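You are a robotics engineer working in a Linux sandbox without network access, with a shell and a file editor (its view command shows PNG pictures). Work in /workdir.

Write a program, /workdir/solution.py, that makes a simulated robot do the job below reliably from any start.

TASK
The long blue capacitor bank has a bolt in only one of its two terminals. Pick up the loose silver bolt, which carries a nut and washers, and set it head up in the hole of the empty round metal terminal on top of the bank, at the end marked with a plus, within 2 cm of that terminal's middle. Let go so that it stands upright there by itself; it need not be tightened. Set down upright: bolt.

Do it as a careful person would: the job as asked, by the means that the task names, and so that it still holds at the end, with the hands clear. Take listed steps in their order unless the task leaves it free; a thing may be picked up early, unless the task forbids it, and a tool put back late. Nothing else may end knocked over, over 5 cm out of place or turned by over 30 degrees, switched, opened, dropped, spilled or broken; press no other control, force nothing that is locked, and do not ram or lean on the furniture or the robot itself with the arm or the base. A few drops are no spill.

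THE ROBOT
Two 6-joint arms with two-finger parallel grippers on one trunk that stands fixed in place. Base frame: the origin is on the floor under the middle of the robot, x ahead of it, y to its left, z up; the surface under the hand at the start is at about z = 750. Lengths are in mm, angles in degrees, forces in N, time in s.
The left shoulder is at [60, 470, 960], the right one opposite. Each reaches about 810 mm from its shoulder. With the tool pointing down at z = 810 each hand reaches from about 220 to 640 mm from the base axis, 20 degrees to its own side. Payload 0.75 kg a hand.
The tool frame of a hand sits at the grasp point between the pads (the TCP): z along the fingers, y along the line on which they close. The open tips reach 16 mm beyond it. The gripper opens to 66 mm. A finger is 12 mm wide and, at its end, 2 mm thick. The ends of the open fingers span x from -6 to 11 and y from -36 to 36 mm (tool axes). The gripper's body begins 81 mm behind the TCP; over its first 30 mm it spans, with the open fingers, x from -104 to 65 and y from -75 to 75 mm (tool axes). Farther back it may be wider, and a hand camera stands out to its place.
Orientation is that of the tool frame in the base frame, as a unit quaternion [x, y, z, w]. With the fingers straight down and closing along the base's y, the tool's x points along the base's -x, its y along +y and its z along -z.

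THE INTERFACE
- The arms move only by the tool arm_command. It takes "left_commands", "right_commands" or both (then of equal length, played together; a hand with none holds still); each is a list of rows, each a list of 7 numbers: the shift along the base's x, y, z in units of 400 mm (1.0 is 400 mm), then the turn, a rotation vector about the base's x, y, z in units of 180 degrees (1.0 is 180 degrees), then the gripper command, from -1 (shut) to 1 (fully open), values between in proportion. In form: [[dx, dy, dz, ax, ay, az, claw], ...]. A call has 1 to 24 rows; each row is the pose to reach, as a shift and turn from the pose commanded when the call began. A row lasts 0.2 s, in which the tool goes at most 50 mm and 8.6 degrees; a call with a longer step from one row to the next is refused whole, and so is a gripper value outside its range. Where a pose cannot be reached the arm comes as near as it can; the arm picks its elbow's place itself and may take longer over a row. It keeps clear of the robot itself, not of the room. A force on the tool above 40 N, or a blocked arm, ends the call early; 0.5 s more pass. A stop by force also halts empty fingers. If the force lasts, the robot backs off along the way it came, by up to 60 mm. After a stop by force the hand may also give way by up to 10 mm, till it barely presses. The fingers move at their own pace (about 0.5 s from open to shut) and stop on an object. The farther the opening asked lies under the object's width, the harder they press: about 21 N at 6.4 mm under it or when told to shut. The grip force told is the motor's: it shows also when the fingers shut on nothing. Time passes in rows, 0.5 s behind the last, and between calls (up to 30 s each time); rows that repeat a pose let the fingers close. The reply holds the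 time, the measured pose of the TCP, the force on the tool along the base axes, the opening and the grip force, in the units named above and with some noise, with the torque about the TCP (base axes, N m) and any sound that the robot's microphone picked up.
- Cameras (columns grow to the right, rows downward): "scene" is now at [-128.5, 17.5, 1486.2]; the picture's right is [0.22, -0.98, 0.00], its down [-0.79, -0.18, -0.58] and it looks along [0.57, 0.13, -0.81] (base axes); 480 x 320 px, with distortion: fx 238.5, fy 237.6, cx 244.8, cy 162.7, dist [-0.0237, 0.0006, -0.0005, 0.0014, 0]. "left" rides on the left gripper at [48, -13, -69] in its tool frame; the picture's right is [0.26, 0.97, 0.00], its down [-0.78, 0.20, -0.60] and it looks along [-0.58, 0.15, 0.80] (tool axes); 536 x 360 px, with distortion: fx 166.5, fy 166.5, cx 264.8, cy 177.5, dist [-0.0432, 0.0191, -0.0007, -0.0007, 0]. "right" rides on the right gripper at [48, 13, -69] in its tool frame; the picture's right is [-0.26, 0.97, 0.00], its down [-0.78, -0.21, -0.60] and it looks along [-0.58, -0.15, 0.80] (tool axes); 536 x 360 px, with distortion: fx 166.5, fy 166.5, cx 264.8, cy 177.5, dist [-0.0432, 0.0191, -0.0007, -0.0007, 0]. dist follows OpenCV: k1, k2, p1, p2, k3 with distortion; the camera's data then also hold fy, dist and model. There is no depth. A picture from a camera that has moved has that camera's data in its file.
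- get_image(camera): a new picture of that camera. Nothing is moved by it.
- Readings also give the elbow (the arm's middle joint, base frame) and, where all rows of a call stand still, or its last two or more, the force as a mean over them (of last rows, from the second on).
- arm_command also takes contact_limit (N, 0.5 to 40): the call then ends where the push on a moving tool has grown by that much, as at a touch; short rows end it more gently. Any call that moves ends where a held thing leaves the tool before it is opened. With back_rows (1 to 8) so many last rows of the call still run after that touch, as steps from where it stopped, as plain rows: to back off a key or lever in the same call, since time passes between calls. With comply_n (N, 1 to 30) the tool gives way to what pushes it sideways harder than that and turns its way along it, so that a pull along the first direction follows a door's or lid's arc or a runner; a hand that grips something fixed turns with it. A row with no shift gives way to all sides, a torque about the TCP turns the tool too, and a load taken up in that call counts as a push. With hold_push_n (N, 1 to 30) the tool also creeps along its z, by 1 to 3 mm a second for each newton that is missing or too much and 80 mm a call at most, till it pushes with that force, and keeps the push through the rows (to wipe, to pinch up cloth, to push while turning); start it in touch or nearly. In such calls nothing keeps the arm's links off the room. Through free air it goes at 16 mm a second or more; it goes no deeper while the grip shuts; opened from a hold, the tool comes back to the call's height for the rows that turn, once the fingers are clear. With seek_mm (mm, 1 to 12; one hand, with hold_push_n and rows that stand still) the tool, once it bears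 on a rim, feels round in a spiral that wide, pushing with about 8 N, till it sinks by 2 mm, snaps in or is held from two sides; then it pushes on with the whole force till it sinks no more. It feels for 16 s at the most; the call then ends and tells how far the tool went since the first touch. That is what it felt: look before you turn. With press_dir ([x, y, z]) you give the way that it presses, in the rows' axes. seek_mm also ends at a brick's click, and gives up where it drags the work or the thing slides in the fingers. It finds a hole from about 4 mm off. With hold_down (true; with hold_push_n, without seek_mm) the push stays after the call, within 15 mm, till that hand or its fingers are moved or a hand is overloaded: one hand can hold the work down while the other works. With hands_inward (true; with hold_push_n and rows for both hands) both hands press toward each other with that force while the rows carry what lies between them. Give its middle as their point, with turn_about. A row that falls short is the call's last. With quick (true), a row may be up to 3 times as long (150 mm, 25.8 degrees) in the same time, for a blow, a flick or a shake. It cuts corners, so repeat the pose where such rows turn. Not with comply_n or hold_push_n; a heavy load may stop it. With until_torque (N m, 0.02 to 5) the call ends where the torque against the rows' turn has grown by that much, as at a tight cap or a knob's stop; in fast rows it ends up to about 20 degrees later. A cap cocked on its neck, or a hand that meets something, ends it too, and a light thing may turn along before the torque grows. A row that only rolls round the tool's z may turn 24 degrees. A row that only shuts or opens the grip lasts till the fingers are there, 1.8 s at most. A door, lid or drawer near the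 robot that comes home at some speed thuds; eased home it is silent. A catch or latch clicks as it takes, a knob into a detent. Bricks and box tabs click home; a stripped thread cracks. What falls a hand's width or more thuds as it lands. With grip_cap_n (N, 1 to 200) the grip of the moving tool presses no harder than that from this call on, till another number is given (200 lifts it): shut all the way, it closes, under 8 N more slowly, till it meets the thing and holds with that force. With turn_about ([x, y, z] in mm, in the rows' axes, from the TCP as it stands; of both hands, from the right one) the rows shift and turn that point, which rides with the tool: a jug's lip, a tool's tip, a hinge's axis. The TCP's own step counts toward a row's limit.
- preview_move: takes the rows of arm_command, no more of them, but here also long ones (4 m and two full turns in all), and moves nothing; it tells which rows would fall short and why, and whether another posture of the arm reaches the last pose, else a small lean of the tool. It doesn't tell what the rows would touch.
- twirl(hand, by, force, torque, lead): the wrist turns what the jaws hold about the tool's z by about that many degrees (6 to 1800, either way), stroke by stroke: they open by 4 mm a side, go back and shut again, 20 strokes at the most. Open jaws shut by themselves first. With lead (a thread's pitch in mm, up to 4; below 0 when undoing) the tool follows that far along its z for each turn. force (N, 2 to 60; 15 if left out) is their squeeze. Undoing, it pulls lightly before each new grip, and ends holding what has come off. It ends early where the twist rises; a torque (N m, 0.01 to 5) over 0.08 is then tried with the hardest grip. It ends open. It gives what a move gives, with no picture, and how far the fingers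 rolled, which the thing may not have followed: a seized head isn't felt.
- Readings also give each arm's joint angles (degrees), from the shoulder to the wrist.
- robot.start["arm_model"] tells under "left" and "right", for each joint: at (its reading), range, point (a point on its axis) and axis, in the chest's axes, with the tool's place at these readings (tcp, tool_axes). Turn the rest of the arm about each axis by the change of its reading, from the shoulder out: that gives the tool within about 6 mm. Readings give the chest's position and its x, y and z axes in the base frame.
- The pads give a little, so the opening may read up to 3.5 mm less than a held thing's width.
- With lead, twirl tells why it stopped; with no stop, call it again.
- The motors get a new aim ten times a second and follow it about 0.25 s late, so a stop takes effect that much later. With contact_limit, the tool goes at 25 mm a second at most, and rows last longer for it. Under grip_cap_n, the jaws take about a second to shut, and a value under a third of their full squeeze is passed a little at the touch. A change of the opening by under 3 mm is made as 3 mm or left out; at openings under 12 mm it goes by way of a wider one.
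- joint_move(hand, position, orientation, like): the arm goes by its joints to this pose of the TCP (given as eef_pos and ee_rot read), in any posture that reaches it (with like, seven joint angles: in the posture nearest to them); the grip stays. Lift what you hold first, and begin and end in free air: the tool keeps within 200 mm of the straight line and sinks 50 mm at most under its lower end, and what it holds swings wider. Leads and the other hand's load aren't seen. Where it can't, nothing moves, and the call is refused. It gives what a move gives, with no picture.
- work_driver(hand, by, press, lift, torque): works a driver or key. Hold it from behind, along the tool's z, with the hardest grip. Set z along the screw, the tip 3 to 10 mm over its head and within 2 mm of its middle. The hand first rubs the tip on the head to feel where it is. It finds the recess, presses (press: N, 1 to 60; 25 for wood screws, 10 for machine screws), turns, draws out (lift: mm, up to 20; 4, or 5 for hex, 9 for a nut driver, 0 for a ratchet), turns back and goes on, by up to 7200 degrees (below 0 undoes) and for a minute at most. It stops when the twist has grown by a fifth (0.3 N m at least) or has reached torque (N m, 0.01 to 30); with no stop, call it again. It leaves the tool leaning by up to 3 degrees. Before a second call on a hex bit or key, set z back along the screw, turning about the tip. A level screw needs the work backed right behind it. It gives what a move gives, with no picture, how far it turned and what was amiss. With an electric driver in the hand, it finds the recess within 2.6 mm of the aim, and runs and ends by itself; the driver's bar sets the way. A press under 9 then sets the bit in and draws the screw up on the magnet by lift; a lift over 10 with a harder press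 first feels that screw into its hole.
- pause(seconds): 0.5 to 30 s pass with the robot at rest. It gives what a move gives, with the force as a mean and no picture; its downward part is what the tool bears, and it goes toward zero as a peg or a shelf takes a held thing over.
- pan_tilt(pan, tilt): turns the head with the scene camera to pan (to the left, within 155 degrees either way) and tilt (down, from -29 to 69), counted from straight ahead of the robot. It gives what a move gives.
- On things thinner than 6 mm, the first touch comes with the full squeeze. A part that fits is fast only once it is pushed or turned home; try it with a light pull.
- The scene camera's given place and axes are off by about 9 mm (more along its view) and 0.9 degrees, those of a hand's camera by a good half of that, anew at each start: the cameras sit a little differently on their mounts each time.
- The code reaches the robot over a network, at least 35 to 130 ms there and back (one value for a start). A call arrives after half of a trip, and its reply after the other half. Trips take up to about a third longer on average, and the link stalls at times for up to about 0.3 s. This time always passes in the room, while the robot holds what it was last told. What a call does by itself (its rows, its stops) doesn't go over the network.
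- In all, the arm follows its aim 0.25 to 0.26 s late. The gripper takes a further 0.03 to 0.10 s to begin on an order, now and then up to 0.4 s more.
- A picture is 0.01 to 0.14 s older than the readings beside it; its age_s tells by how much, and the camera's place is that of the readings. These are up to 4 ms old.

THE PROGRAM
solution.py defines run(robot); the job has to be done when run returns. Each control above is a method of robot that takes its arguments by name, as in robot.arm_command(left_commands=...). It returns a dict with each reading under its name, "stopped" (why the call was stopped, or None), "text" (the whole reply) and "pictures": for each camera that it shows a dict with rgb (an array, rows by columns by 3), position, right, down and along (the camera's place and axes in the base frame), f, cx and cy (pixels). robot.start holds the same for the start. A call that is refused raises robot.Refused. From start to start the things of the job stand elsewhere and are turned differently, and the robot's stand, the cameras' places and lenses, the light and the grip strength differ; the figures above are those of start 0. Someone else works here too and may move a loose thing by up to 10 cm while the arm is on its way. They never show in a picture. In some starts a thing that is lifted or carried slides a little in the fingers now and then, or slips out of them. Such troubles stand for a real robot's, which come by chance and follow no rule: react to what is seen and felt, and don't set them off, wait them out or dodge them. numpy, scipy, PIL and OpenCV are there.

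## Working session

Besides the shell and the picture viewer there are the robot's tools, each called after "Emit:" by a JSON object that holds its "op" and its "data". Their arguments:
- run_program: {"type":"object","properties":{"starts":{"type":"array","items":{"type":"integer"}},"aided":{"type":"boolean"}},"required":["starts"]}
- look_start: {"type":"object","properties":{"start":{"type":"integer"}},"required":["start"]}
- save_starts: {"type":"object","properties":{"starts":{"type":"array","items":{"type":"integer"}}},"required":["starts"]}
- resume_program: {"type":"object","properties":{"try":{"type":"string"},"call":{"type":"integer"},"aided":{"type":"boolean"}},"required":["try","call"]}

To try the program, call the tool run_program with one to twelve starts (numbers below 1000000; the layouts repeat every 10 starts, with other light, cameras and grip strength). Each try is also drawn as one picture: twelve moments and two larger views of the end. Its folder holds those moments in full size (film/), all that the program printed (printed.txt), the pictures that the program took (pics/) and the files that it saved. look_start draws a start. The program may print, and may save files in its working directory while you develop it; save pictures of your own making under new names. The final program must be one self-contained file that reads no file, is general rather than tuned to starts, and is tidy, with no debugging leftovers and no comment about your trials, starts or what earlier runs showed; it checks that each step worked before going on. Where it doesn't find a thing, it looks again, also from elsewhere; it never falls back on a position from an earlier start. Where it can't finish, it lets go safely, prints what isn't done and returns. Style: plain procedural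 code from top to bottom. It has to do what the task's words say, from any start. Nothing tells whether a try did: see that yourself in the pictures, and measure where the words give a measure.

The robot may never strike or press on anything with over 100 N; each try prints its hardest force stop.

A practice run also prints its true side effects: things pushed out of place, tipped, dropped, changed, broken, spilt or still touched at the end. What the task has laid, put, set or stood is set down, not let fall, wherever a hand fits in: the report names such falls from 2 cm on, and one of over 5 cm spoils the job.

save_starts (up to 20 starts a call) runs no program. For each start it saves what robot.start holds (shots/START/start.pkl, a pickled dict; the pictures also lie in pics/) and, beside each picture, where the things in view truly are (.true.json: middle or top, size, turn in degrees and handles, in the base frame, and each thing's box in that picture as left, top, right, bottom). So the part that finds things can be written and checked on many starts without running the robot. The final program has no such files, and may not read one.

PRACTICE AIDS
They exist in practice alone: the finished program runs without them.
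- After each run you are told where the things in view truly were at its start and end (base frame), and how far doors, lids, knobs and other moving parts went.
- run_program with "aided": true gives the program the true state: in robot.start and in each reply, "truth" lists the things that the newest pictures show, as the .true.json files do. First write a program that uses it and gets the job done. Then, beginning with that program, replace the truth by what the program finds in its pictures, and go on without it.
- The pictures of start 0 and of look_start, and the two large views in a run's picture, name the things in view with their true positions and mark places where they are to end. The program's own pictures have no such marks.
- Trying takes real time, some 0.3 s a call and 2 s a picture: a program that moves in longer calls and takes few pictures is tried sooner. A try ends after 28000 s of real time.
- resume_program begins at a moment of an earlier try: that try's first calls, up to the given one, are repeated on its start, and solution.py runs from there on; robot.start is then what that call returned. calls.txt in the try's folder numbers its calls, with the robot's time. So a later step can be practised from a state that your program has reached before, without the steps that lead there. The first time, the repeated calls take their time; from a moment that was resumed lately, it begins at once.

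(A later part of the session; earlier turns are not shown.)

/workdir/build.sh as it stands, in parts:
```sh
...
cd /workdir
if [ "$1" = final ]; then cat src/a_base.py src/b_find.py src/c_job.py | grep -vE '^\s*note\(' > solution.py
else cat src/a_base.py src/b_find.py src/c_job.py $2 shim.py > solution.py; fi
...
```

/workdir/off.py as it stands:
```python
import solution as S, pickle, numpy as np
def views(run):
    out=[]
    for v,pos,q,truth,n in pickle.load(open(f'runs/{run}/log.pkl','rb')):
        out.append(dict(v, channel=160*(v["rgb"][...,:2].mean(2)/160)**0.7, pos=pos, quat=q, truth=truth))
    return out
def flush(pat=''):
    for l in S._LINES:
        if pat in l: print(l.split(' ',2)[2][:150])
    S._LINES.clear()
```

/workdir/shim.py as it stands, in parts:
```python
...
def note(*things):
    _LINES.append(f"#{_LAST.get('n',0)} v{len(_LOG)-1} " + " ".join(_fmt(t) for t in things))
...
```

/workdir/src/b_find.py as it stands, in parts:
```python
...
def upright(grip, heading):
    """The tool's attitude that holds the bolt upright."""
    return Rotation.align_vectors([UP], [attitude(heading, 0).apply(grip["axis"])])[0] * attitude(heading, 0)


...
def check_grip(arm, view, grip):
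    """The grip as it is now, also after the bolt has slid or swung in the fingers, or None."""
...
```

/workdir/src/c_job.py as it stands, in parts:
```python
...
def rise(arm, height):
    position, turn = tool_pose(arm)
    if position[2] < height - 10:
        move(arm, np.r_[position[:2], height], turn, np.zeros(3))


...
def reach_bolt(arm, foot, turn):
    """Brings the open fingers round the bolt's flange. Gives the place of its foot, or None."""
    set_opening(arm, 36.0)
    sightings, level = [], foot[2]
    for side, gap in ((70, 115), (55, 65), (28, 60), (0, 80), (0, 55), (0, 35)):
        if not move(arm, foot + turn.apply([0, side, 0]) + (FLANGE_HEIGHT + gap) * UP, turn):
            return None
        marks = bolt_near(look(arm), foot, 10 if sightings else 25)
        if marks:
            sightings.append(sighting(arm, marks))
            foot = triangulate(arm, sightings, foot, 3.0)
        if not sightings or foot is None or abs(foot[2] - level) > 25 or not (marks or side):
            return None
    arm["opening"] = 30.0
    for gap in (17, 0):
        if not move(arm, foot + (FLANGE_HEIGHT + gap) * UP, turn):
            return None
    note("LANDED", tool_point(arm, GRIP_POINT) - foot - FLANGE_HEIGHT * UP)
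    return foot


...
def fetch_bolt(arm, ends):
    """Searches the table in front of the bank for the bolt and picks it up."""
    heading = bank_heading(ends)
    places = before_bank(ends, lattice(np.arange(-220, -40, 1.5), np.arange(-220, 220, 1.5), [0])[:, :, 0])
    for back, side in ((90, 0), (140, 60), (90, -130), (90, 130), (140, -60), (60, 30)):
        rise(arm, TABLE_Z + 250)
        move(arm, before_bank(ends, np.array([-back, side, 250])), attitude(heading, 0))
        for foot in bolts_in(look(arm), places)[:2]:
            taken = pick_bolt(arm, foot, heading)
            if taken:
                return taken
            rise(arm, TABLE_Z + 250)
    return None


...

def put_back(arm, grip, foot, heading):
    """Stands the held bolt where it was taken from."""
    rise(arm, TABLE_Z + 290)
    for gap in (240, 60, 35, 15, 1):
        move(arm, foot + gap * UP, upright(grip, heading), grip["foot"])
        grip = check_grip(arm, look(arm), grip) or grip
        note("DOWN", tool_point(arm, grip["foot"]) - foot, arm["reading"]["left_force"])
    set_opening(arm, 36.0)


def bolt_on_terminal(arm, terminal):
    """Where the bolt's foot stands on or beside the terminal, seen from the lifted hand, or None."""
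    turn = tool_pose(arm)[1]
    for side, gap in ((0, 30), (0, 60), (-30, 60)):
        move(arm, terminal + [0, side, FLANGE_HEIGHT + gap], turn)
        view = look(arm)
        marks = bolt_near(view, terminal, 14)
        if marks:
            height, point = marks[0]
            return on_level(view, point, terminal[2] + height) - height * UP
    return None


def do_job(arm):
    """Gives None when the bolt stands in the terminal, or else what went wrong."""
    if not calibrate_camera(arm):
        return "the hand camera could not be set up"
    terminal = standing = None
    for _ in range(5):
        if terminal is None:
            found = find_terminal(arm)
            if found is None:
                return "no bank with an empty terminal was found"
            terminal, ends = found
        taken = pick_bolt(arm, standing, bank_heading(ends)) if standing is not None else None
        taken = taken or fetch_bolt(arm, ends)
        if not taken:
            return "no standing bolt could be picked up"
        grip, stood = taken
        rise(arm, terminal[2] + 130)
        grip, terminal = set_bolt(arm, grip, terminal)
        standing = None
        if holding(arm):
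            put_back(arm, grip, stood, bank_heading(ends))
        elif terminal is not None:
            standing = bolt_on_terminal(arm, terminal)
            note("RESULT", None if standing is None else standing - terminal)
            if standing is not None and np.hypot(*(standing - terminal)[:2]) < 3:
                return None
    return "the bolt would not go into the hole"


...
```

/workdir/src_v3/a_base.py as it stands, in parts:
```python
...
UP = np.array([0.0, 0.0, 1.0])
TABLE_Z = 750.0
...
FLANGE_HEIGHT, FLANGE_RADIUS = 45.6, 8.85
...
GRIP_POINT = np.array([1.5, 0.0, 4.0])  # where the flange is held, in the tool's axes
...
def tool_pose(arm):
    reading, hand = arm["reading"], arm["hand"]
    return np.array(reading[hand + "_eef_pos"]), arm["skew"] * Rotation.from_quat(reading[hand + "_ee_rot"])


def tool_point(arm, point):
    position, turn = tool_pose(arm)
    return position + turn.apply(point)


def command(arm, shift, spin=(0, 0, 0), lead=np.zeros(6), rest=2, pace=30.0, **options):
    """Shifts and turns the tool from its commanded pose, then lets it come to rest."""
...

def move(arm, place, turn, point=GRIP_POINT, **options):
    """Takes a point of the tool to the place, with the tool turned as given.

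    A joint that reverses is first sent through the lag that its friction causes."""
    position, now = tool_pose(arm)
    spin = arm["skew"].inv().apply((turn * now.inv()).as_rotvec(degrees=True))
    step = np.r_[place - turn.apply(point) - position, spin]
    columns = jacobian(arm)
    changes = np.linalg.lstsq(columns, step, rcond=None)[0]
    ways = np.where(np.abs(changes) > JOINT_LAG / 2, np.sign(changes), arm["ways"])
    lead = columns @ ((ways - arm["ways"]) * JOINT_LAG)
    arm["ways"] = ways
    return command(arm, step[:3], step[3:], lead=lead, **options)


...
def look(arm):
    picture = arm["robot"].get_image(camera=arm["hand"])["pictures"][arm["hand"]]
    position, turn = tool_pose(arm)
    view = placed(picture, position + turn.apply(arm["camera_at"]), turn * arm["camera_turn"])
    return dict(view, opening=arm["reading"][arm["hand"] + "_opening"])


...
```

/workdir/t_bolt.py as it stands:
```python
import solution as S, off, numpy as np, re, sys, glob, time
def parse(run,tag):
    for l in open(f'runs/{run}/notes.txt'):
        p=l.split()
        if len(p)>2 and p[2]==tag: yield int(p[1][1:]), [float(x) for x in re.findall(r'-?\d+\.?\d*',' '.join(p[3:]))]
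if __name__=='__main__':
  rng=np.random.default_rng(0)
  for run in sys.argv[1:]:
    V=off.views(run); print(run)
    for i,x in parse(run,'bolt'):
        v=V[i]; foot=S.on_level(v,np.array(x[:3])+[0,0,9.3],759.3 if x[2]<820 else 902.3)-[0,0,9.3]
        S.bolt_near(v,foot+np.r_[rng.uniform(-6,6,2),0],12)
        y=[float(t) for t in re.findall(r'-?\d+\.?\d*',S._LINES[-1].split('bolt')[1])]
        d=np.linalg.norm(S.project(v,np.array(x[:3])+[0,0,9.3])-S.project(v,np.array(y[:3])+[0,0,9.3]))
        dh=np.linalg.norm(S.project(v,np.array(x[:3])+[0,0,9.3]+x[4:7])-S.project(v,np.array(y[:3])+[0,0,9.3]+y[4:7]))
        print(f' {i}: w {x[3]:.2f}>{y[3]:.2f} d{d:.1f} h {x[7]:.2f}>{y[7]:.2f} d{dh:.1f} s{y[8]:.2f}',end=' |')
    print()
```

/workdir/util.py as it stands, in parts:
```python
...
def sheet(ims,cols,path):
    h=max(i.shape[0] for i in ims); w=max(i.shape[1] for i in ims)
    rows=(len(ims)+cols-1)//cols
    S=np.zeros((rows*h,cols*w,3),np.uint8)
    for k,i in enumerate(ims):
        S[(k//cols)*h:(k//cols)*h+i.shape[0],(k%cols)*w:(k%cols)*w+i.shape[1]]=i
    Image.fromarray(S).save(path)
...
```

```bash
cd /workdir && python - <<'E'
import re
L=[l.split(' ',2)[2].strip() for l in open('runs/050_start41/notes.txt') if l.startswith('#')]
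last=''
for i,l in enumerate(L):
    if l.startswith('truth'): last=l
    if l.startswith(('PICKED','STOP','TEXT','RESULT','candidate')) or (l.startswith('DOWN') and not L[i+1].startswith('truth')): print(l[:90],'|',last[6:70])
    if l.startswith('PUT'): print(l[:60],'->',L[i+1][6:70])
E
```

```text
candidate [[297.5 -17.1 750.0]] [0.989] | [[302.0 -20.0 776.0] -111.0 750.0] [0.000 0.000] [385.0 49.0 821
PICKED True [0.500 1.6 -9.4] | [[302.0 -20.0 776.0] -111.0 750.0] [0.000 0.010] [385.0 49.0 821
DOWN [-1.7 0.380 0.977] [2.0 -1.7 6.5] | [[268.0 202.0 776.0] -112.0 750.0] [0.020 0.000] [385.0 49.0 821
PUT -85 170 [272.5 206.6 749.1] [0.400 -3.4 6.2] -> [[267.0 202.0 776.0] -112.0 750.0] [0.000 0.000] [385.0 49.0 821
candidate [[271.5 214.1 750.0]] [0.927] | [[267.0 202.0 776.0] -112.0 750.0] [0.000 0.000] [385.0 49.0 821
PICKED True [0.600 0.900 -11.6] | [[268.0 202.0 776.0] -112.0 750.0] [-0.010 -0.010] [385.0 49.0 8
DOWN [-0.835 -0.781 2.5] [2.3 -3.6 6.1] | [[308.0 66.0 778.0] -112.0 752.0] [0.020 0.010] [385.0 49.0 821.
PUT -65 30 [311.6 70.7 749.0] [-1.5 4.1 4.8] -> [[307.0 66.0 776.0] -112.0 750.0] [0.000 0.000] [385.0 49.0 821.
candidate [[309.5 70.9 750.0]] [1.3] | [[307.0 66.0 776.0] -112.0 750.0] [0.000 0.000] [385.0 49.0 821.
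PICKED True [-0.200 1.5 -10.4] | [[307.0 66.0 776.0] -112.0 750.0] [0.000 0.000] [385.0 49.0 821.
DOWN [-1.3 1.8 -0.131] [8.0 -28.5 -1.3] | [[296.0 -95.0 776.0] -111.0 750.0] [0.010 -0.010] [385.0 49.0 82
PUT -100 -130 [298.9 -92.6 749.5] [9.5 -28.4 -4.4] -> [[296.0 -94.0 776.0] -111.0 750.0] [0.000 0.000] [385.0 49.0 821
candidate [[293.9 -88.7 750.0]] [0.849] | [[296.0 -94.0 776.0] -111.0 750.0] [0.000 0.000] [385.0 49.0 821
PICKED True [-3.1 11.9 -6.4] | [[296.0 -93.0 782.0] -113.0 756.0] [-0.010 0.030] [385.0 49.0 82
DOWN [1.1 -2.1 3.1] [3.2 -3.3 6.1] | [[317.0 96.0 782.0] -115.0 756.0] [0.000 -0.020] [385.0 49.0 821
PUT -52 60 [320.3 102.2 748.3] [2.9 -4.7 4.7] -> [[317.0 96.0 776.0] -114.0 750.0] [0.000 0.000] [385.0 49.0 821.
candidate [[322.6 107.6 750.0]] [1.0] | [[317.0 96.0 776.0] -114.0 750.0] [0.000 0.000] [385.0 49.0 821.
PICKED True [-1.2 1.3 -10.4] | [[317.0 96.0 776.0] -114.0 750.0] [0.000 0.000] [385.0 49.0 821.
DOWN [-4.9 18.8 45.0] [4.8 -11.6 0.700] | [[320.0 -84.0 821.0] -114.0 795.0] [-0.020 -0.010] [385.0 49.0 8
PUT -72 -140 [328.0 -98.6 749.8] [-5.2 13.8 0.900] -> [[335.0 -12.0 762.0] -101.0 747.0] [0.980 -0.140] [385.0 49.0 82
candidate [[315.4 6.6 750.0]] [0.858] | [[337.0 -3.0 761.0] -101.0 746.0] [0.960 -0.250] [385.0 49.0 821
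candidate [[300.6 -159.0 750.0] [312.1 9.2 750.0]] [0.839 0.969] | [[337.0 -3.0 761.0] -101.0 746.0] [0.960 -0.250] [385.0 49.0 821
candidate [[320.8 -21.4 750.0]] [0.781] | [[337.0 -3.0 761.0] -101.0 746.0] [0.960 -0.250] [385.0 49.0 821
candidate [[314.4 14.1 750.0] [336.0 -119.2 750.0]] [0.867 0.794] | [[337.0 -3.0 761.0] -101.0 746.0] [0.960 -0.250] [385.0 49.0 821
candidate [[306.9 -182.3 750.0] [316.9 6.8 750.0]] [0.836 0.891] | [[337.0 -3.0 761.0] -101.0 746.0] [0.960 -0.250] [385.0 49.0 821
candidate [[315.4 6.6 750.0]] [0.800] | [[337.0 -3.0 761.0] -101.0 746.0] [0.960 -0.250] [385.0 49.0 821
PICKED False [0.100 0.300 -9.6] | [[337.0 -3.0 761.0] -101.0 746.0] [0.960 -0.250] [385.0 49.0 821
```

```bash
cd /workdir && grep -E "DOWN|LANDED|GRIP" runs/050_start41/notes.txt | sed -n '15,40p' | cut -c1-100 | grep -vE "GRIP" | awk 'NR<=7 || NR>=14'; ls runs/050_start41/film | head -20 | tr '\n' ' '; python - <<'E'
import off,numpy as np,util,cv2
from t_bolt import parse
V=off.views('050_start41')
idx=[i for i,x in parse('050_start41','DOWN')]
print(idx)
ims=[util.gam(V[i]['rgb'],0.6) for i in (idx[14],idx[-1])]
util.sheet(ims,2,'/tmp/see.png')
E
```

```text
#98 v37 LANDED [-0.022 -0.500 2.0]
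#104 v39 DOWN [9.2 71.1 241.8] [-3.8 13.5 -3.3]
#106 v40 DOWN [-3.7 3.1 71.8] [-8.9 29.2 -2.7]
#108 v41 DOWN [-0.655 4.1 19.3] [-0.600 4.4 2.7]
#110 v42 DOWN [-0.770 -0.673 17.1] [1.1 -1.7 3.3]
#112 v43 DOWN [-1.3 1.8 -0.131] [8.0 -28.5 -1.3]
#132 v51 LANDED [-0.423 4.5 -10.7]
#172 v67 DOWN [-0.169 85.5 242.8] [-5.1 14.7 -6.0]
#174 v68 DOWN [-5.0 26.6 112.9] [-4.9 10.8 0.800]
#176 v69 DOWN [-4.6 25.5 94.1] [-0.100 0.900 4.7]
#178 v70 DOWN [-5.0 25.3 80.3] [-3.6 9.7 3.3]
#180 v71 DOWN [-4.9 18.8 45.0] [4.8 -11.6 0.700]
00_0s.png 01_19s.png 02_36s.png 03_58s.png 04_77s.png 05_96s.png 06_121s.png 07_144s.png 08_169s.png 09_201s.png 10_252s.png 11_295s.png [11, 12, 13, 14, 15, 25, 26, 27, 28, 29, 39, 40, 41, 42, 43, 53, 54, 55, 56, 57, 67, 68, 69, 70, 71]
```

View /tmp/see.png

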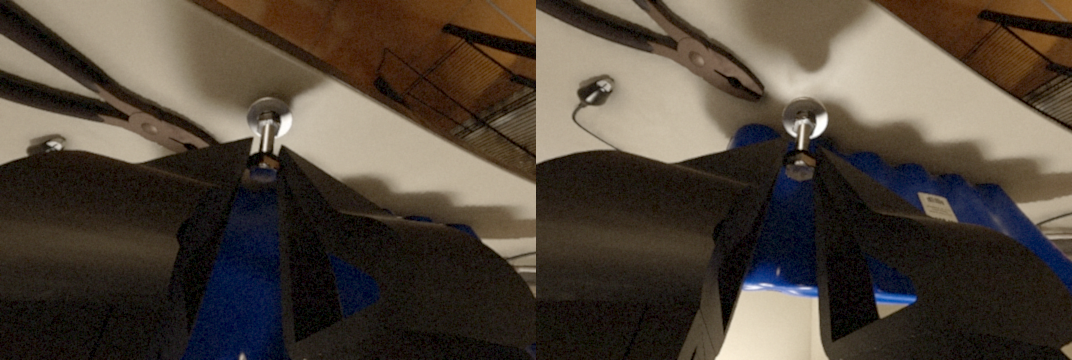

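```bash
cd /workdir && python - <<'E'
a=open('src/a_base.py').read()
a=a.replace('''def move(arm, place, turn, point=GRIP_POINT, **options):
    """Takes a point of the tool to the place, with the tool turned as given.
''','''def move(arm, place, turn, point=GRIP_POINT, within=20.0, **options):
    """Takes a point of the tool to the place, with the tool turned as given. Tells whether it got there.
''')
a=a.replace('''    return command(arm, step[:3], step[3:], lead=lead, **options)
''','''    free = command(arm, step[:3], step[3:], lead=lead, **options)
    note("MOVE", np.linalg.norm(tool_point(arm, point) - place), within, place)
    return free and np.linalg.norm(tool_point(arm, point) - place) < within
''')
open('src/a_base.py','w').write(a)
c=open('src/c_job.py').read()
c=c.replace('''        if not move(arm, foot + (FLANGE_HEIGHT + gap) * UP, turn):''','''        if not move(arm, foot + (FLANGE_HEIGHT + gap) * UP, turn, within=7.0):''')
c=c.replace('((90, 0), (140, 60), (90, -130), (90, 130), (140, -60), (60, 30))','((90, 0), (140, 60), (130, -30), (90, 130), (60, 30), (110, 0))')
old=c[c.index('def put_back'):c.index('def bolt_on_terminal')]
new='''def put_back(arm, grip, foot, heading):
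    """Stands the held bolt where it was taken from."""
    rise(arm, TABLE_Z + 250)
    for gap in (200, 60, 35, 15):
        move(arm, foot + gap * UP, upright(grip, heading), grip["foot"])
        grip = check_grip(arm, look(arm), grip) or grip
    for _ in range(3):
        if move(arm, foot + UP, upright(grip, heading), grip["foot"], within=4.0):
            break
    note("DOWN", tool_point(arm, grip["foot"]) - foot, arm["reading"]["left_force"])
    set_opening(arm, 36.0)


'''
c=c.replace(old,new).replace('rise(arm, terminal[2] + 130)','rise(arm, terminal[2] + 110)')
open('src/c_job.py','w').write(c)
E
cat > x_fault.py <<'E'
_n = {"find": 0, "open": 0}
_find_terminal = find_terminal
def find_terminal(arm):
    found = _find_terminal(arm); _n["find"] += 1
    if _n["find"] == 1: return found[0] + [0, -70, 0], found[1]
    return found
_set_bolt = set_bolt
def set_bolt(arm, grip, terminal):
    global set_opening
    _n["open"] += 1
    real = set_opening
    if _n["open"] == 2:
        def set_opening(arm, opening):
            position, turn = tool_pose(arm)
            move(arm, position + [0, -6.5, -2], turn, np.zeros(3))
            return real(arm, opening)
    try: return _set_bolt(arm, grip, terminal)
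    finally: set_opening = real
E
./build.sh dev x_fault.py
```

```text
(no output)
```

Emit:
{"op": "run_program", "data": {"starts": [45,46], "aided": true}}

```text
start 45: the program ran to its end; ended at 203 s after 164 calls; force stops 0; side effects: none; picture: runs/051_start45/film.png
truly, at the start (base frame, mm): plus terminal bolt middle [340.0, -26.0, 776.0], turned 77.0 degrees; supercapacitor bank middle [435.0, 49.0, 821.0], turned -82.0 degrees; minus terminal bolt middle [459.0, -117.0, 919.0], turned -82.0 degrees; minus terminal nut middle [459.0, -117.0, 900.0], turned to 90.0 degrees (shut 0.0, open 12470.0); minus spring washer middle [459.0, -117.0, 896.0], slid to 0.3 (shut 0.0, open 44.0); minus terminal washer middle [459.0, -117.0, 894.0], slid to -0.0 (shut 0.0, open 43.0); plus terminal nut middle [340.0, -26.0, 765.0], turned to 90.0 degrees (shut 0.0, open 7862.0); plus terminal washer middle [340.0, -26.0, 758.0], slid to -0.2 (shut 0.0, open 27.0); fan rotor middle [346.0, 428.0, 858.0], turned to -0.0 degrees (shut 0.0, open 360.0); hand fan middle [346.0, 428.0, 831.0], turned 51.0 degrees; pliers handle middle [367.0, -197.0, 756.0], turned to 5.0 degrees (shut 0.0, open 34.0); pliers middle [388.0, -199.0, 756.0], turned 81.0 degrees; red tape marker middle [455.0, 368.0, 776.0], turned -91.0 degrees; adapter plus wire middle [452.0, 322.0, 759.0]; adapter plus wire middle [469.0, 392.0, 779.0]; fan stand middle [347.0, 427.0, 763.0], turned 51.0 degrees
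truly, at the end (base frame, mm): plus terminal bolt middle [413.0, 206.0, 919.0], turned 58.0 degrees; supercapacitor bank middle [435.0, 49.0, 821.0], turned -82.0 degrees; plus terminal nut middle [413.0, 206.0, 908.0], turned to 90.0 degrees (shut 0.0, open 7862.0); plus spring washer middle [413.0, 206.0, 904.0], slid to 0.3 (shut 0.0, open 28.0); plus terminal washer middle [413.0, 206.0, 901.0], slid to -0.2 (shut 0.0, open 27.0); fan rotor middle [346.0, 428.0, 858.0], turned to -0.0 degrees (shut 0.0, open 360.0); hand fan middle [346.0, 428.0, 831.0], turned 51.0 degrees; fan button middle [360.0, 416.0, 792.0], slid to -0.0 (shut 0.0, open 2.0); red tape marker middle [455.0, 368.0, 776.0], turned -91.0 degrees; adapter plus wire middle [469.0, 392.0, 779.0]; adapter plus wire middle [452.0, 322.0, 759.0]; minus terminal bolt middle [459.0, -117.0, 919.0], turned -82.0 degrees; fan stand middle [347.0, 427.0, 763.0], turned 51.0 degrees; taped splice middle [474.0, 272.0, 755.0], turned -90.0 degrees; minus terminal nut middle [459.0, -117.0, 900.0], turned to 90.0 degrees (shut 0.0, open 12470.0); minus terminal washer middle [459.0, -117.0, 894.0], slid to -0.0 (shut 0.0, open 43.0)
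truly, parts that move: minus terminal nut turns from 0 (shut) to 12470 (open) degrees: 90 at the start, 90 to 90 on the way, 90 at the end; minus spring washer slides from 0 (shut) to 44 (open) mm: 0.3 at the start, 0.3 to 0.3 on the way, 0.3 at the end; minus terminal washer slides from 0 (shut) to 43 (open) mm: -0 at the start, -0 to -0 on the way, -0 at the end; plus terminal nut turns from 0 (shut) to 7862 (open) degrees: 90 at the start, 90 to 90 on the way, 90 at the end; plus terminal washer slides from 0 (shut) to 27 (open) mm: -0.2 at the start, -0.2 to -0.2 on the way, -0.2 at the end; fan rotor turns from 0 (shut) to 360 (open) degrees: -0 at the start, -0 to -0 on the way, -0 at the end; pliers handle turns from 0 (shut) to 34 (open) degrees: 5 at the start, 5 to 5 on the way, 5 at the end; red alligator clip lever turns from 0 (shut) to 38 (open) degrees: -0 at the start, -0 to -0 on the way, -0 at the end
The bolt stands in the plus terminal.

start 46: the program ran to its end; ended at 184 s after 137 calls; force stops 0; side effects: plus bolt tipped; plus bolt on the floor; plus bolt was dropped, not set down; picture: runs/051_start46/film.png
truly, at the start (base frame, mm): plus terminal bolt middle [237.0, -31.0, 776.0], turned 100.0 degrees; supercapacitor bank middle [335.0, 49.0, 821.0], turned -82.0 degrees; minus terminal bolt middle [359.0, -117.0, 919.0], turned -82.0 degrees; minus terminal nut middle [359.0, -117.0, 900.0], turned to 90.0 degrees (shut 0.0, open 12470.0); minus terminal washer middle [359.0, -117.0, 894.0], slid to -0.0 (shut 0.0, open 43.0); plus terminal washer middle [237.0, -31.0, 758.0], slid to -0.2 (shut 0.0, open 27.0); fan rotor middle [246.0, 428.0, 858.0], turned to -0.0 degrees (shut 0.0, open 360.0);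 unmarked bare wire end middle [389.0, -46.0, 751.0], turned -90.0 degrees; pliers handle middle [267.0, -197.0, 756.0], turned to 5.0 degrees (shut 0.0, open 34.0); pliers middle [288.0, -199.0, 756.0], turned 81.0 degrees; hand fan middle [246.0, 428.0, 831.0], turned 51.0 degrees; black banana plug middle [501.0, -68.0, 783.0], turned -97.0 degrees; red banana plug middle [504.0, -49.0, 783.0], turned -97.0 degrees; black meter lead middle [466.0, 22.0, 762.0]; adapter minus wire middle [430.0, 66.0, 752.0]; red meter lead middle [468.0, 43.0, 764.0]
truly, at the end (base frame, mm): supercapacitor bank middle [335.0, 49.0, 821.0], turned -82.0 degrees; hand fan middle [246.0, 428.0, 831.0], turned 51.0 degrees; power adapter middle [486.0, 322.0, 791.0], turned -115.0 degrees; minus terminal bolt middle [359.0, -117.0, 919.0], turned -82.0 degrees; fan button middle [260.0, 417.0, 792.0], slid to -0.0 (shut 0.0, open 2.0); minus terminal nut middle [359.0, -117.0, 900.0], turned to 90.0 degrees (shut 0.0, open 12470.0); power strip middle [427.0, 374.0, 766.0], turned -115.0 degrees; minus terminal washer middle [359.0, -117.0, 894.0], slid to -0.0 (shut 0.0, open 43.0); load resistor middle [380.0, -430.0, 757.0], turned -78.0 degrees; adapter cord middle [488.0, 238.0, 771.0]; adapter plus wire middle [405.0, 223.0, 755.0]; red alligator clip lever middle [428.0, 230.0, 756.0], turned to -0.0 degrees (shut 0.0, open 38.0); red alligator clip middle [423.0, 225.0, 756.0], turned -15.0 degrees; fan stand middle [246.0, 428.0, 763.0], turned 51.0 degrees; red tape flag middle [419.0, 196.0, 752.0], turned -90.0 degrees; test lamp middle [500.0, -450.0, 771.0], turned -98.0 degrees
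truly, parts that move: minus terminal nut turns from 0 (shut) to 12470 (open) degrees: 90 at the start, 90 to 90 on the way, 90 at the end; minus terminal washer slides from 0 (shut) to 43 (open) mm: -0 at the start, -0 to -0 on the way, -0 at the end; plus terminal washer slides from 0 (shut) to 27 (open) mm: -0.2 at the start, -0.2 to -0.2 on the way, -0.2 at the end; fan rotor turns from 0 (shut) to 360 (open) degrees: -0 at the start, -0 to -0 on the way, -0 at the end; pliers handle turns from 0 (shut) to 34 (open) degrees: 5 at the start, 5 to 5 on the way, 5 at the end; red probe-end clip lever turns from 0 (shut) to 38 (open) degrees: 3.4 at the start, 3.4 to 3.4 on the way, 3.4 at the end; red alligator clip lever turns from 0 (shut) to 38 (open) degrees: -0 at the start, -0 to -0 on the way, -0 at the end; fan button slides from 0 (shut) to 2 (open) mm: -0 at the start, -0 to -0 on the way, -0 at the end
Not done: no standing bolt could be picked up.
```

```bash
cd /workdir && cat > ev.py <<'E'
import sys,re
for run in sys.argv[1:]:
    L=[l.split(' ',2)[2].strip() for l in open(f'runs/{run}/notes.txt') if l.startswith('#')]
    last=''; print('==',run)
    for i,l in enumerate(L):
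        if l.startswith('truth'): last=l
        if l.startswith(('STOP','TEXT','RESULT','DOWN','HOVER','GRIP','BANK')): print(re.sub(r'\.0\b','',l[:60]+' | '+last[6:56]))
        if l.startswith('MOVE') and float(l.split()[1])>0.5*float(l.split()[2]): print(l)
E
python ev.py 051_start45 051_start46
```

```text
== 051_start45
MOVE 10.3 20.0 [360.0 -400.0 1130.0]
MOVE 11.4 20.0 [430.0 120.0 1090.0]
BANK [[463.9 -101.3 750] [414.8 210.9 750]] 0.759 | [[340 -26 776] 77 750] None [435 49 
MOVE 11.7 20.0 [404.8 210.9 1023.0]
GRIP 13.4 6.5 [-0.424 -2.3 1.3] | [[340 -25 776] 77 750] [-0.010 0.040] [4
MOVE 12.9 20.0 [344.8 -19.8 787.4]
MOVE 13.3 20.0 [343.8 -15.1 1003.0]
MOVE 20.5 20.0 [408.1 55.5 963.0]
MOVE 10.4 20.0 [344.8 -19.8 807.4]
MOVE 12.1 20.0 [344.8 -19.8 782.4]
DOWN [1.3 -1.3 1.5] [-3.4 6 4.2] | [[340 -25 789] 78 763] [-0.010 -0.010] [
MOVE 152.0 20.0 [346.7 -20.9 1130.0]
BANK [[463.6 -100 750] [408.8 211.2 750]] 0.760 | [[342 -28 776] 78 750] None [435 49 
MOVE 12.7 20.0 [352.2 34.8 1000.0]
MOVE 4.6 7.0 [346.9 -21.1 793.0]
GRIP 13.4 7 [-0.156 -0.741 1.1] | [[342 -28 776] 78 750] [0.000 0.020] [43
MOVE 12.4 20.0 [346.9 -21.1 787.4]
MOVE 11.1 20.0 [349.2 -16.7 1003.0]
MOVE 15.1 20.0 [413.5 126.0 963.0]
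HOVER [-1.3 0.788 7.8] 0.007 | [[410 206 929] 70 903] [-0.020 0.000] [4
HOVER [0.526 1 10.8] 0.005 | [[411 207 932] 69 905] [-0.030 0.000] [4
HOVER [0.053 -0.483 6.1] 0.005 | [[411 205 927] 70 901] [-0.020 0.000] [4
RESULT [-2.1 -6.8 0.000] | [[410 199 919] 70 893] [0.000 0.000] [43
GRIP 16.6 6.6 [0.696 -0.582 2.4] | [[411 200 919] 70 893] [0.000 0.010] [43
HOVER [0.439 1.3 5.7] 0.011 | [[410 207 930] 60 903] [0.060 0.000] [43
HOVER [0.230 -0.178 10.1] 0.014 | [[411 206 932] 57 906] [0.030 0.010] [43
HOVER [-2.4 0.412 8.5] 0.001 | [[409 206 930] 57 904] [0.030 0.010] [43
HOVER [-0.435 0.241 10.2] 0.011 | [[410 206 932] 57 906] [0.030 0.010] [43
HOVER [0.312 0.460 8.9] 0.002 | [[412 206 931] 58 904] [0.040 0.000] [43
RESULT [0.209 0.015 0.000] | [[413 206 919] 58 893] [0.000 0.000] [43
MOVE 14.7 20.0 [412.0 210.5 1130.0]
== 051_start46
MOVE 18.5 20.0 [287.3 -36.4 1130.0]
MOVE 11.1 20.0 [360.0 -400.0 1130.0]
BANK [[364.3 -91.2 750] [325.9 222.4 750]] 0.796 | [[237 -31 776] 100 750] None [335 49
MOVE 12.1 20.0 [247.0 40.9 1000.0]
GRIP 13.8 4 [-0.625 0.144 1] | [[237 -31 776] 100 750] [0.000 0.000] [3
MOVE 15.0 20.0 [239.4 -32.3 1003.0]
MOVE 18.1 20.0 [239.5 -32.0 810.0]
MOVE 19.8 20.0 [239.5 -32.0 785.0]
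MOVE 4.8 4.0 [239.5 -32.0 751.0]
DOWN [-0.536 -0.197 0.478] [-2.7 11.2 4.3] | [[238 -32 790] 102 764] [-0.020 -0.010] 
MOVE 85.8 20.0 [238.0 -32.8 1130.0]
BANK [[363.4 -89.7 750] [325.2 224 750]] 0.789 | [[238 -31 776] 102 750] None [335 49
MOVE 13.6 20.0 [245.5 39.2 1000.0]
GRIP 14.4 4.8 [0.894 -0.654 2.6] | [[238 -31 776] 102 750] [0.000 0.020] [3
MOVE 16.0 20.0 [239.8 -30.9 1003.0]
HOVER [-1 0.667 7.9] 0.003 | [[310 207 927] 99 900] [-0.070 0.000] [3
HOVER [0.853 0.285 6.7] 0.005 | [[312 206 925] 100 898] [-0.110 -0.010] 
TEXT heard: thud | [[312 206 925] 100 898] [-0.110 -0.010] 
TEXT heard: thud | [[312 206 925] 100 898] [-0.110 -0.010] 
RESULT [-4.8 -1.8 0.000] | [[119 226 12] 38 -2] None [335 49 82
MOVE 84.0 20.0 [247.7 -96.9 1000.0]
MOVE 83.7 20.0 [247.0 -95.9 1000.0]
MOVE 22.6 20.0 [254.7 -106.3 910.6]
MOVE 63.0 20.0 [249.2 -90.7 1000.0]
MOVE 57.7 20.0 [247.5 -87.7 1000.0]
MOVE 14.0 20.0 [229.8 168.2 1000.0]
MOVE 14.6 20.0 [271.7 72.6 1000.0]
MOVE 17.1 20.0 [254.7 -106.3 910.6]
MOVE 74.0 20.0 [251.8 -90.9 1000.0]
MOVE 199.3 20.0 [251.5 -89.7 1130.0]
```

```bash
cd /workdir && ls && cat build.sh && wc -l src/* && cat src/a_base.py
```

```text
bank_dev.py
bfit.py
boltfit.py
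build.sh
common.py
core.py
dev.py
edges.py
ev.py
exp.py
exp10.py
exp11.py
exp12.py
exp13.py
exp14.py
exp15.py
exp2.py
exp3.py
exp4.py
exp5.py
exp6.py
exp7.py
exp8.py
exp9.py
fba.pkl
fba.py
hb.pkl
hb.py
hb2.py
held.py
kin.py
lib.py
lib_old.py
ls_truth.py
m0.png
m1.png
mk.sh
nt.sh
nt2.sh
off.py
pics
rig.py
runs
see.py
shim.py
shots
sm.py
solution.py
src
src_v1
src_v2
src_v3
start0
t1.py
t_bolt.py
t_survey.py
t_tilt.py
t_truth.py
tfit.py
util.py
v1.py
v2.py
v3.py
v4.py
v5.py
v6.py
x_fault.py
x_moved.py
z.png
z.py
z2.png
zoom.py
#!/bin/bash
# build.sh dev|final [extra.py]
cd /workdir
if [ "$1" = final ]; then cat src/a_base.py src/b_find.py src/c_job.py | grep -vE '^\s*note\(' > solution.py
else cat src/a_base.py src/b_find.py src/c_job.py $2 shim.py > solution.py; fi
python -c "import solution"
  290 src/a_base.py
  236 src/b_find.py
  189 src/c_job.py
  715 total
"""Sets the loose flange bolt head up in the empty terminal of the blue capacitor bank.

The head camera finds the bank. The left hand's camera finds the terminal and the bolt, and
measures both from several sides, because the arm's own readings are some degrees off. The
bolt is held by its flange behind the pads, where their ledges keep it from sliding out.
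"""
import cv2
import numpy as np
from scipy.ndimage import maximum_filter
from scipy.optimize import least_squares, minimize
from scipy.spatial.transform import Rotation

UP = np.array([0.0, 0.0, 1.0])
TABLE_Z = 750.0
BANK_WIDTH, BANK_HEIGHT, TERMINAL_SPAN = 62.0, 135.0, 316.0
TERMINAL_HEIGHT, TERMINAL_RADIUS, HOLE_RADIUS = 143.0, 10.9, 4.1
WASHER_HEIGHT, WASHER_RADIUS, SPRING_RADIUS = 9.3, 13.8, 7.3
FLANGE_HEIGHT, FLANGE_RADIUS = 45.6, 8.85
CROWN_HEIGHT, HEX_RADIUS = 51.3, 6.27

GRIP_POINT = np.array([1.5, 0.0, 4.0])  # where the flange is held, in the tool's axes
GRIP_LEAN = 15.0  # keeps the gripper's body clear of the bank and of the robot's deck
GRIP_FORCE = 6.0
JOINT_LAG = np.array([0.15, 0.8, 0.25, 0.1, 0.1, 0.15])  # degrees lost to friction
CLEAR_Z = 1130.0


# ---------------------------------------------------------------- pictures

def project(cam, points):
    rel = np.asarray(points, float) - cam["position"]
    depth = np.maximum(rel @ cam["along"], 1.0)
    x, y = rel @ cam["right"] / depth, rel @ cam["down"] / depth
    k1, k2, p1, p2, k3 = cam["dist"]
    r2 = np.minimum(x * x + y * y, 4.0)
    radial = 1 + r2 * (k1 + r2 * (k2 + r2 * k3))
    u = x * radial + 2 * p1 * x * y + p2 * (r2 + 2 * x * x)
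    v = y * radial + p1 * (r2 + 2 * y * y) + 2 * p2 * x * y
    return np.stack([cam["f"] * u + cam["cx"], cam["fy"] * v + cam["cy"]], -1)


def on_level(cam, points, height):
    """Where the camera's rays through the points meet a level plane."""
    rays = points - cam["position"]
    return cam["position"] + rays * (height - cam["position"][2]) / np.minimum(rays[..., 2:], -1e-3)


def pixel_rays(cam, pixels):
    matrix = np.array([[cam["f"], 0, cam["cx"]], [0, cam["fy"], cam["cy"]], [0, 0, 1]])
    flat = cv2.undistortPoints(np.array(pixels, float).reshape(-1, 1, 2), matrix, np.array(cam["dist"], float))
    return flat[:, 0] @ np.array([cam["right"], cam["down"]]) + cam["along"]


def placed(picture, position, turn):
    """The picture with its camera put at another place."""
    right, down, along = turn.as_matrix().T
    return dict(picture, position=position, right=right, down=down, along=along)


def sample(image, pixels):
    flat = pixels.reshape(-1, 2).astype(np.float32)
    grid = np.pad(flat, ((0, -len(flat) % 1024), (0, 0))).reshape(-1, 1024, 2)
    values = cv2.remap(image, grid, None, cv2.INTER_LINEAR, borderMode=cv2.BORDER_CONSTANT)
    return values.reshape(grid.size // 2, -1)[:len(flat)].reshape(pixels.shape[:-1] + image.shape[2:])


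def gradient(picture, blur):
    """At each pixel, the gradient of the colour that changes most there."""
    smooth = cv2.GaussianBlur(160 * (picture["rgb"].astype(np.float32) / 160) ** 0.7, (0, 0), blur)
    grads = np.stack([cv2.Scharr(smooth, cv2.CV_32F, 1, 0), cv2.Scharr(smooth, cv2.CV_32F, 0, 1)], -1) / 32
    strongest = (grads ** 2).sum(-1, keepdims=True).argmax(2)[:, :, None]
    return np.take_along_axis(grads, strongest, 2)[:, :, 0]


def lattice(*ranges):
    return np.stack(np.meshgrid(*ranges, indexing="ij"), -1).astype(float)


def tilted(angles):
    return Rotation.from_rotvec([angles[0], angles[1], 0.0], degrees=True)


# An outline is an array with one row for each of its points: the point, its tangent, a point on
# its inner side, and 1 where that side is the brighter one, -1 where darker, 0 where either.

def arc(radius, height, count, sign, first=0.0, last=360.0):
    angle = np.radians(first + (np.arange(count) + 0.5) / count * (last - first))
    out = np.stack([np.cos(angle), np.sin(angle), 0 * angle], 1)
    return np.c_[radius * out + height * UP, np.cross(UP, out), radius * out / 2 + height * UP, np.full(count, sign)]


def line(first, last, inner, count, sign):
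    first, last = np.array(first, float), np.array(last, float)
    rest = np.r_[(last - first) / np.linalg.norm(last - first), inner, sign]
    return np.c_[np.linspace(first, last, count), np.tile(rest, (count, 1))]


def moved(outline, matrix, shift):
    return np.c_[outline[:, 0:3] @ matrix.T + shift, outline[:, 3:6] @ matrix.T,
                 outline[:, 6:9] @ matrix.T + shift, outline[:, 9]]


def outline_pixels(cam, outline, shifts=0.0):
    """The outline's pixels, and their normals towards the inner side."""
    points = outline[:, 0:3] + shifts
    pixels = project(cam, points)
    run = project(cam, points + 0.1 * outline[:, 3:6]) - pixels
    normals = np.stack([-run[..., 1], run[..., 0]], -1) / (np.linalg.norm(run, axis=-1, keepdims=True) + 1e-9)
    inward = project(cam, outline[:, 6:9] + shifts) - pixels
    return pixels, normals * np.sign((inward * normals).sum(-1, keepdims=True))


def match_scores(cam, outline, shifts, blur):
    """How well the outline lies on edges (at most 1) at each of the shifts."""
    grad = gradient(cam, blur)
    grad /= np.linalg.norm(grad, axis=2, keepdims=True) + 5 / blur
    flat = shifts.reshape(-1, 1, 3)
    scores = []
    for chunk in np.array_split(flat, 1 + len(flat) // 4000):
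        pixels, normals = outline_pixels(cam, outline, chunk)
        across = (sample(grad, pixels) * normals).sum(-1)
        scores.append(np.where(outline[:, 9] == 0, np.abs(across), across * outline[:, 9]).mean(-1))
    return np.concatenate(scores).reshape(shifts.shape[:-1])


def nearest_edges(cam, grad, outline, reach):
    """The strongest edge across each point of the outline, its normal and a weight for it."""
    pixels, normals = outline_pixels(cam, outline)
    steps = np.arange(-reach, reach + 0.01, 0.25)
    found = sample(grad, pixels[:, None] + steps[:, None] * normals[:, None])
    across = (found * normals[:, None]).sum(-1)
    strength = np.where(outline[:, 9:] == 0, np.abs(across), np.maximum(across * outline[:, 9:], 0))
    strength *= across ** 2 / ((found ** 2).sum(-1) + 1e-6)
    best, peak = strength.argmax(1), strength.max(1)
    crest = np.maximum(strength - 0.7 * peak[:, None], 0) * (np.abs(steps - steps[best][:, None]) < 1.6)
    offsets = (crest * steps).sum(1) / (crest.sum(1) + 1e-9)
    weights = peak / (peak + 8) * (best > 0) * (best < len(steps) - 1)
    return pixels + offsets[:, None] * normals, normals, weights


def fit_outline(shots, shape, guess, spread):
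    """Fits shape(values, shot), a camera and an outline, to the edges in the shots.

    Gives the values, and for each point of the outlines whether an edge bears it out."""
    grads = [gradient(shot, 0.7) for shot in shots]
    values = guess = np.array(guess, float)

    def misses(trial, edges):
        parts = []
        for shot, (pixels, normals, _) in zip(shots, edges):
            cam, outline = shape(trial, shot)
            parts.append(((project(cam, outline[:, :3]) - pixels) * normals).sum(1))
        return np.concatenate(parts)

    for reach in (3.5, 2.5, 2.0, 2.0):
        edges = []
        for shot, grad in zip(shots, grads):
            cam, outline = shape(values, shot)
            edges.append(nearest_edges(cam, grad, outline, reach))
        weights = np.concatenate([found[2] for found in edges])
        values = least_squares(lambda trial: np.r_[weights * misses(trial, edges), 0.3 * (trial - guess) / spread],
                               values, loss="cauchy", f_scale=0.15 * reach, max_nfev=20, ftol=1e-4).x
    return values, (np.abs(misses(values, edges)) < 0.7) & (weights > 0.25)


# ---------------------------------------------------------------- moving

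def attitude(heading, lean):
    """Tool pointing down, its fingers swung by lean degrees towards the heading."""
    return Rotation.from_euler("yz", [180 - lean, heading], degrees=True)


def tool_pose(arm):
    reading, hand = arm["reading"], arm["hand"]
    return np.array(reading[hand + "_eef_pos"]), arm["skew"] * Rotation.from_quat(reading[hand + "_ee_rot"])


def tool_point(arm, point):
    position, turn = tool_pose(arm)
    return position + turn.apply(point)


def command(arm, shift, spin=(0, 0, 0), lead=np.zeros(6), rest=2, pace=30.0, **options):
    """Shifts and turns the tool from its commanded pose, then lets it come to rest."""
    count = int(max(np.linalg.norm(shift) / pace, np.linalg.norm(spin) / 6)) + 1
    steps = [lead + min(k / count, 1.0) * np.r_[shift, spin] for k in range(0 if lead.any() else 1, count + rest + 1)]
    done = np.zeros(6)
    for first in range(0, len(steps), 24):
        rows = [[*((step - done) / [400, 400, 400, 180, 180, 180]), arm["opening"] / 33 - 1] for step in steps[first:first + 24]]
        done = steps[first:first + 24][-1]
        arm["reading"] = arm["robot"].arm_command(**{arm["hand"] + "_commands": rows}, **options)
        if arm["reading"]["stopped"]:
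            arm["ways"] = np.zeros(6)
            return False
    return True


def jacobian(arm):
    """The TCP's shift (mm) and turn (degrees) for one degree of each joint, as columns."""
    model, reading = arm["model"], arm["reading"]
    changes = np.array(reading[arm["hand"] + "_joint angles"]) - model["at"]
    turn, shift, joints = Rotation.from_matrix(np.transpose(reading["chest axes"])), np.zeros(3), []
    for axis, point, change in zip(model["axis"], model["point"], changes):
        if np.any(axis):
            axis, point = turn.apply(axis), turn.apply(point) + shift
            step = Rotation.from_rotvec(change * axis, degrees=True)
            turn, shift = step * turn, step.apply(shift - point) + point
            joints.append((axis, point))
    tcp = turn.apply(model["tcp"]) + shift
    return np.array([np.r_[np.radians(np.cross(axis, tcp - point)), axis] for axis, point in joints]).T


def move(arm, place, turn, point=GRIP_POINT, within=20.0, **options):
    """Takes a point of the tool to the place, with the tool turned as given. Tells whether it got there.

    A joint that reverses is first sent through the lag that its friction causes."""
    position, now = tool_pose(arm)
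    spin = arm["skew"].inv().apply((turn * now.inv()).as_rotvec(degrees=True))
    step = np.r_[place - turn.apply(point) - position, spin]
    columns = jacobian(arm)
    changes = np.linalg.lstsq(columns, step, rcond=None)[0]
    ways = np.where(np.abs(changes) > JOINT_LAG / 2, np.sign(changes), arm["ways"])
    lead = columns @ ((ways - arm["ways"]) * JOINT_LAG)
    arm["ways"] = ways
    free = command(arm, step[:3], step[3:], lead=lead, **options)
    note("MOVE", np.linalg.norm(tool_point(arm, point) - place), within, place)
    return free and np.linalg.norm(tool_point(arm, point) - place) < within


def set_opening(arm, opening):
    arm["opening"] = opening
    command(arm, np.zeros(3), rest=3)
    return arm["reading"][arm["hand"] + "_opening"]


def look(arm):
    picture = arm["robot"].get_image(camera=arm["hand"])["pictures"][arm["hand"]]
    position, turn = tool_pose(arm)
    view = placed(picture, position + turn.apply(arm["camera_at"]), turn * arm["camera_turn"])
    return dict(view, opening=arm["reading"][arm["hand"] + "_opening"])


def take_arm(robot, hand):
    arm = {"robot": robot, "hand": hand, "reading": robot.start, "opening": 66.0, "skew": Rotation.identity(),
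           "model": robot.start["arm_model"][hand], "ways": np.zeros(6)}
    picture = robot.start["pictures"][hand]
    position, turn = tool_pose(arm)
    arm["camera_at"] = turn.inv().apply(picture["position"] - position)
    arm["camera_turn"] = turn.inv() * Rotation.from_matrix(np.c_[picture["right"], picture["down"], picture["along"]])
    return arm


# ---------------------------------------------------------------- the hand camera's mount

def finger_outline(opening):
    inner = [2.5, 3.0, 0.0]
    finger = np.vstack([line([-3.1, 0.16, 14], [-16.1, 3.83, -22], inner, 18, -1),
                        line([7.77, 2.81, 14], [11.73, 11.75, -6], inner, 14, -1),
                        line([-0.4, -0.05, 16], [5.4, -0.05, 16], inner, 5, -1)])
    return np.vstack([moved(finger, np.diag([1.0, side, 1.0]), [0, side * opening / 2, 0]) for side in (-1, 1)])


def fit_mount(shots, at, turn):
    def shape(values, shot):
        cam = placed(shot, at + values[:3], Rotation.from_rotvec(values[3:], degrees=True) * turn)
        return cam, finger_outline(shot["opening"])

    shifts = lattice(*[np.arange(-18, 19, 1.5)] * 3)
    scores = sum(match_scores(placed(shot, at, turn), finger_outline(shot["opening"]), -shifts, 2.0) for shot in shots)
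    guess = np.r_[shifts.reshape(-1, 3)[scores.argmax()], 0, 0, 0]
    values, borne = fit_outline(shots, shape, guess, [5, 5, 5, 0.5, 0.5, 0.5])
    return at + values[:3], Rotation.from_rotvec(values[3:], degrees=True) * turn, borne.mean()


def calibrate_camera(arm):
    """Finds where the camera truly sits, from the fingers' outline against the room."""
    for heading, lean in ((-20, 55), (0, 45), (-35, 35)):
        move(arm, np.array([430.0, 120.0, 1090.0]), attitude(heading, lean))
        shots = []
        for opening in (40.0, 66.0):
            set_opening(arm, opening)
            shots.append(look(arm))
        at, turn, support = fit_mount(shots, arm["camera_at"], arm["camera_turn"])
        note("mount", at, support)
        if support > 0.75:
            arm["camera_at"], arm["camera_turn"] = at, turn
            return True
    return False
```

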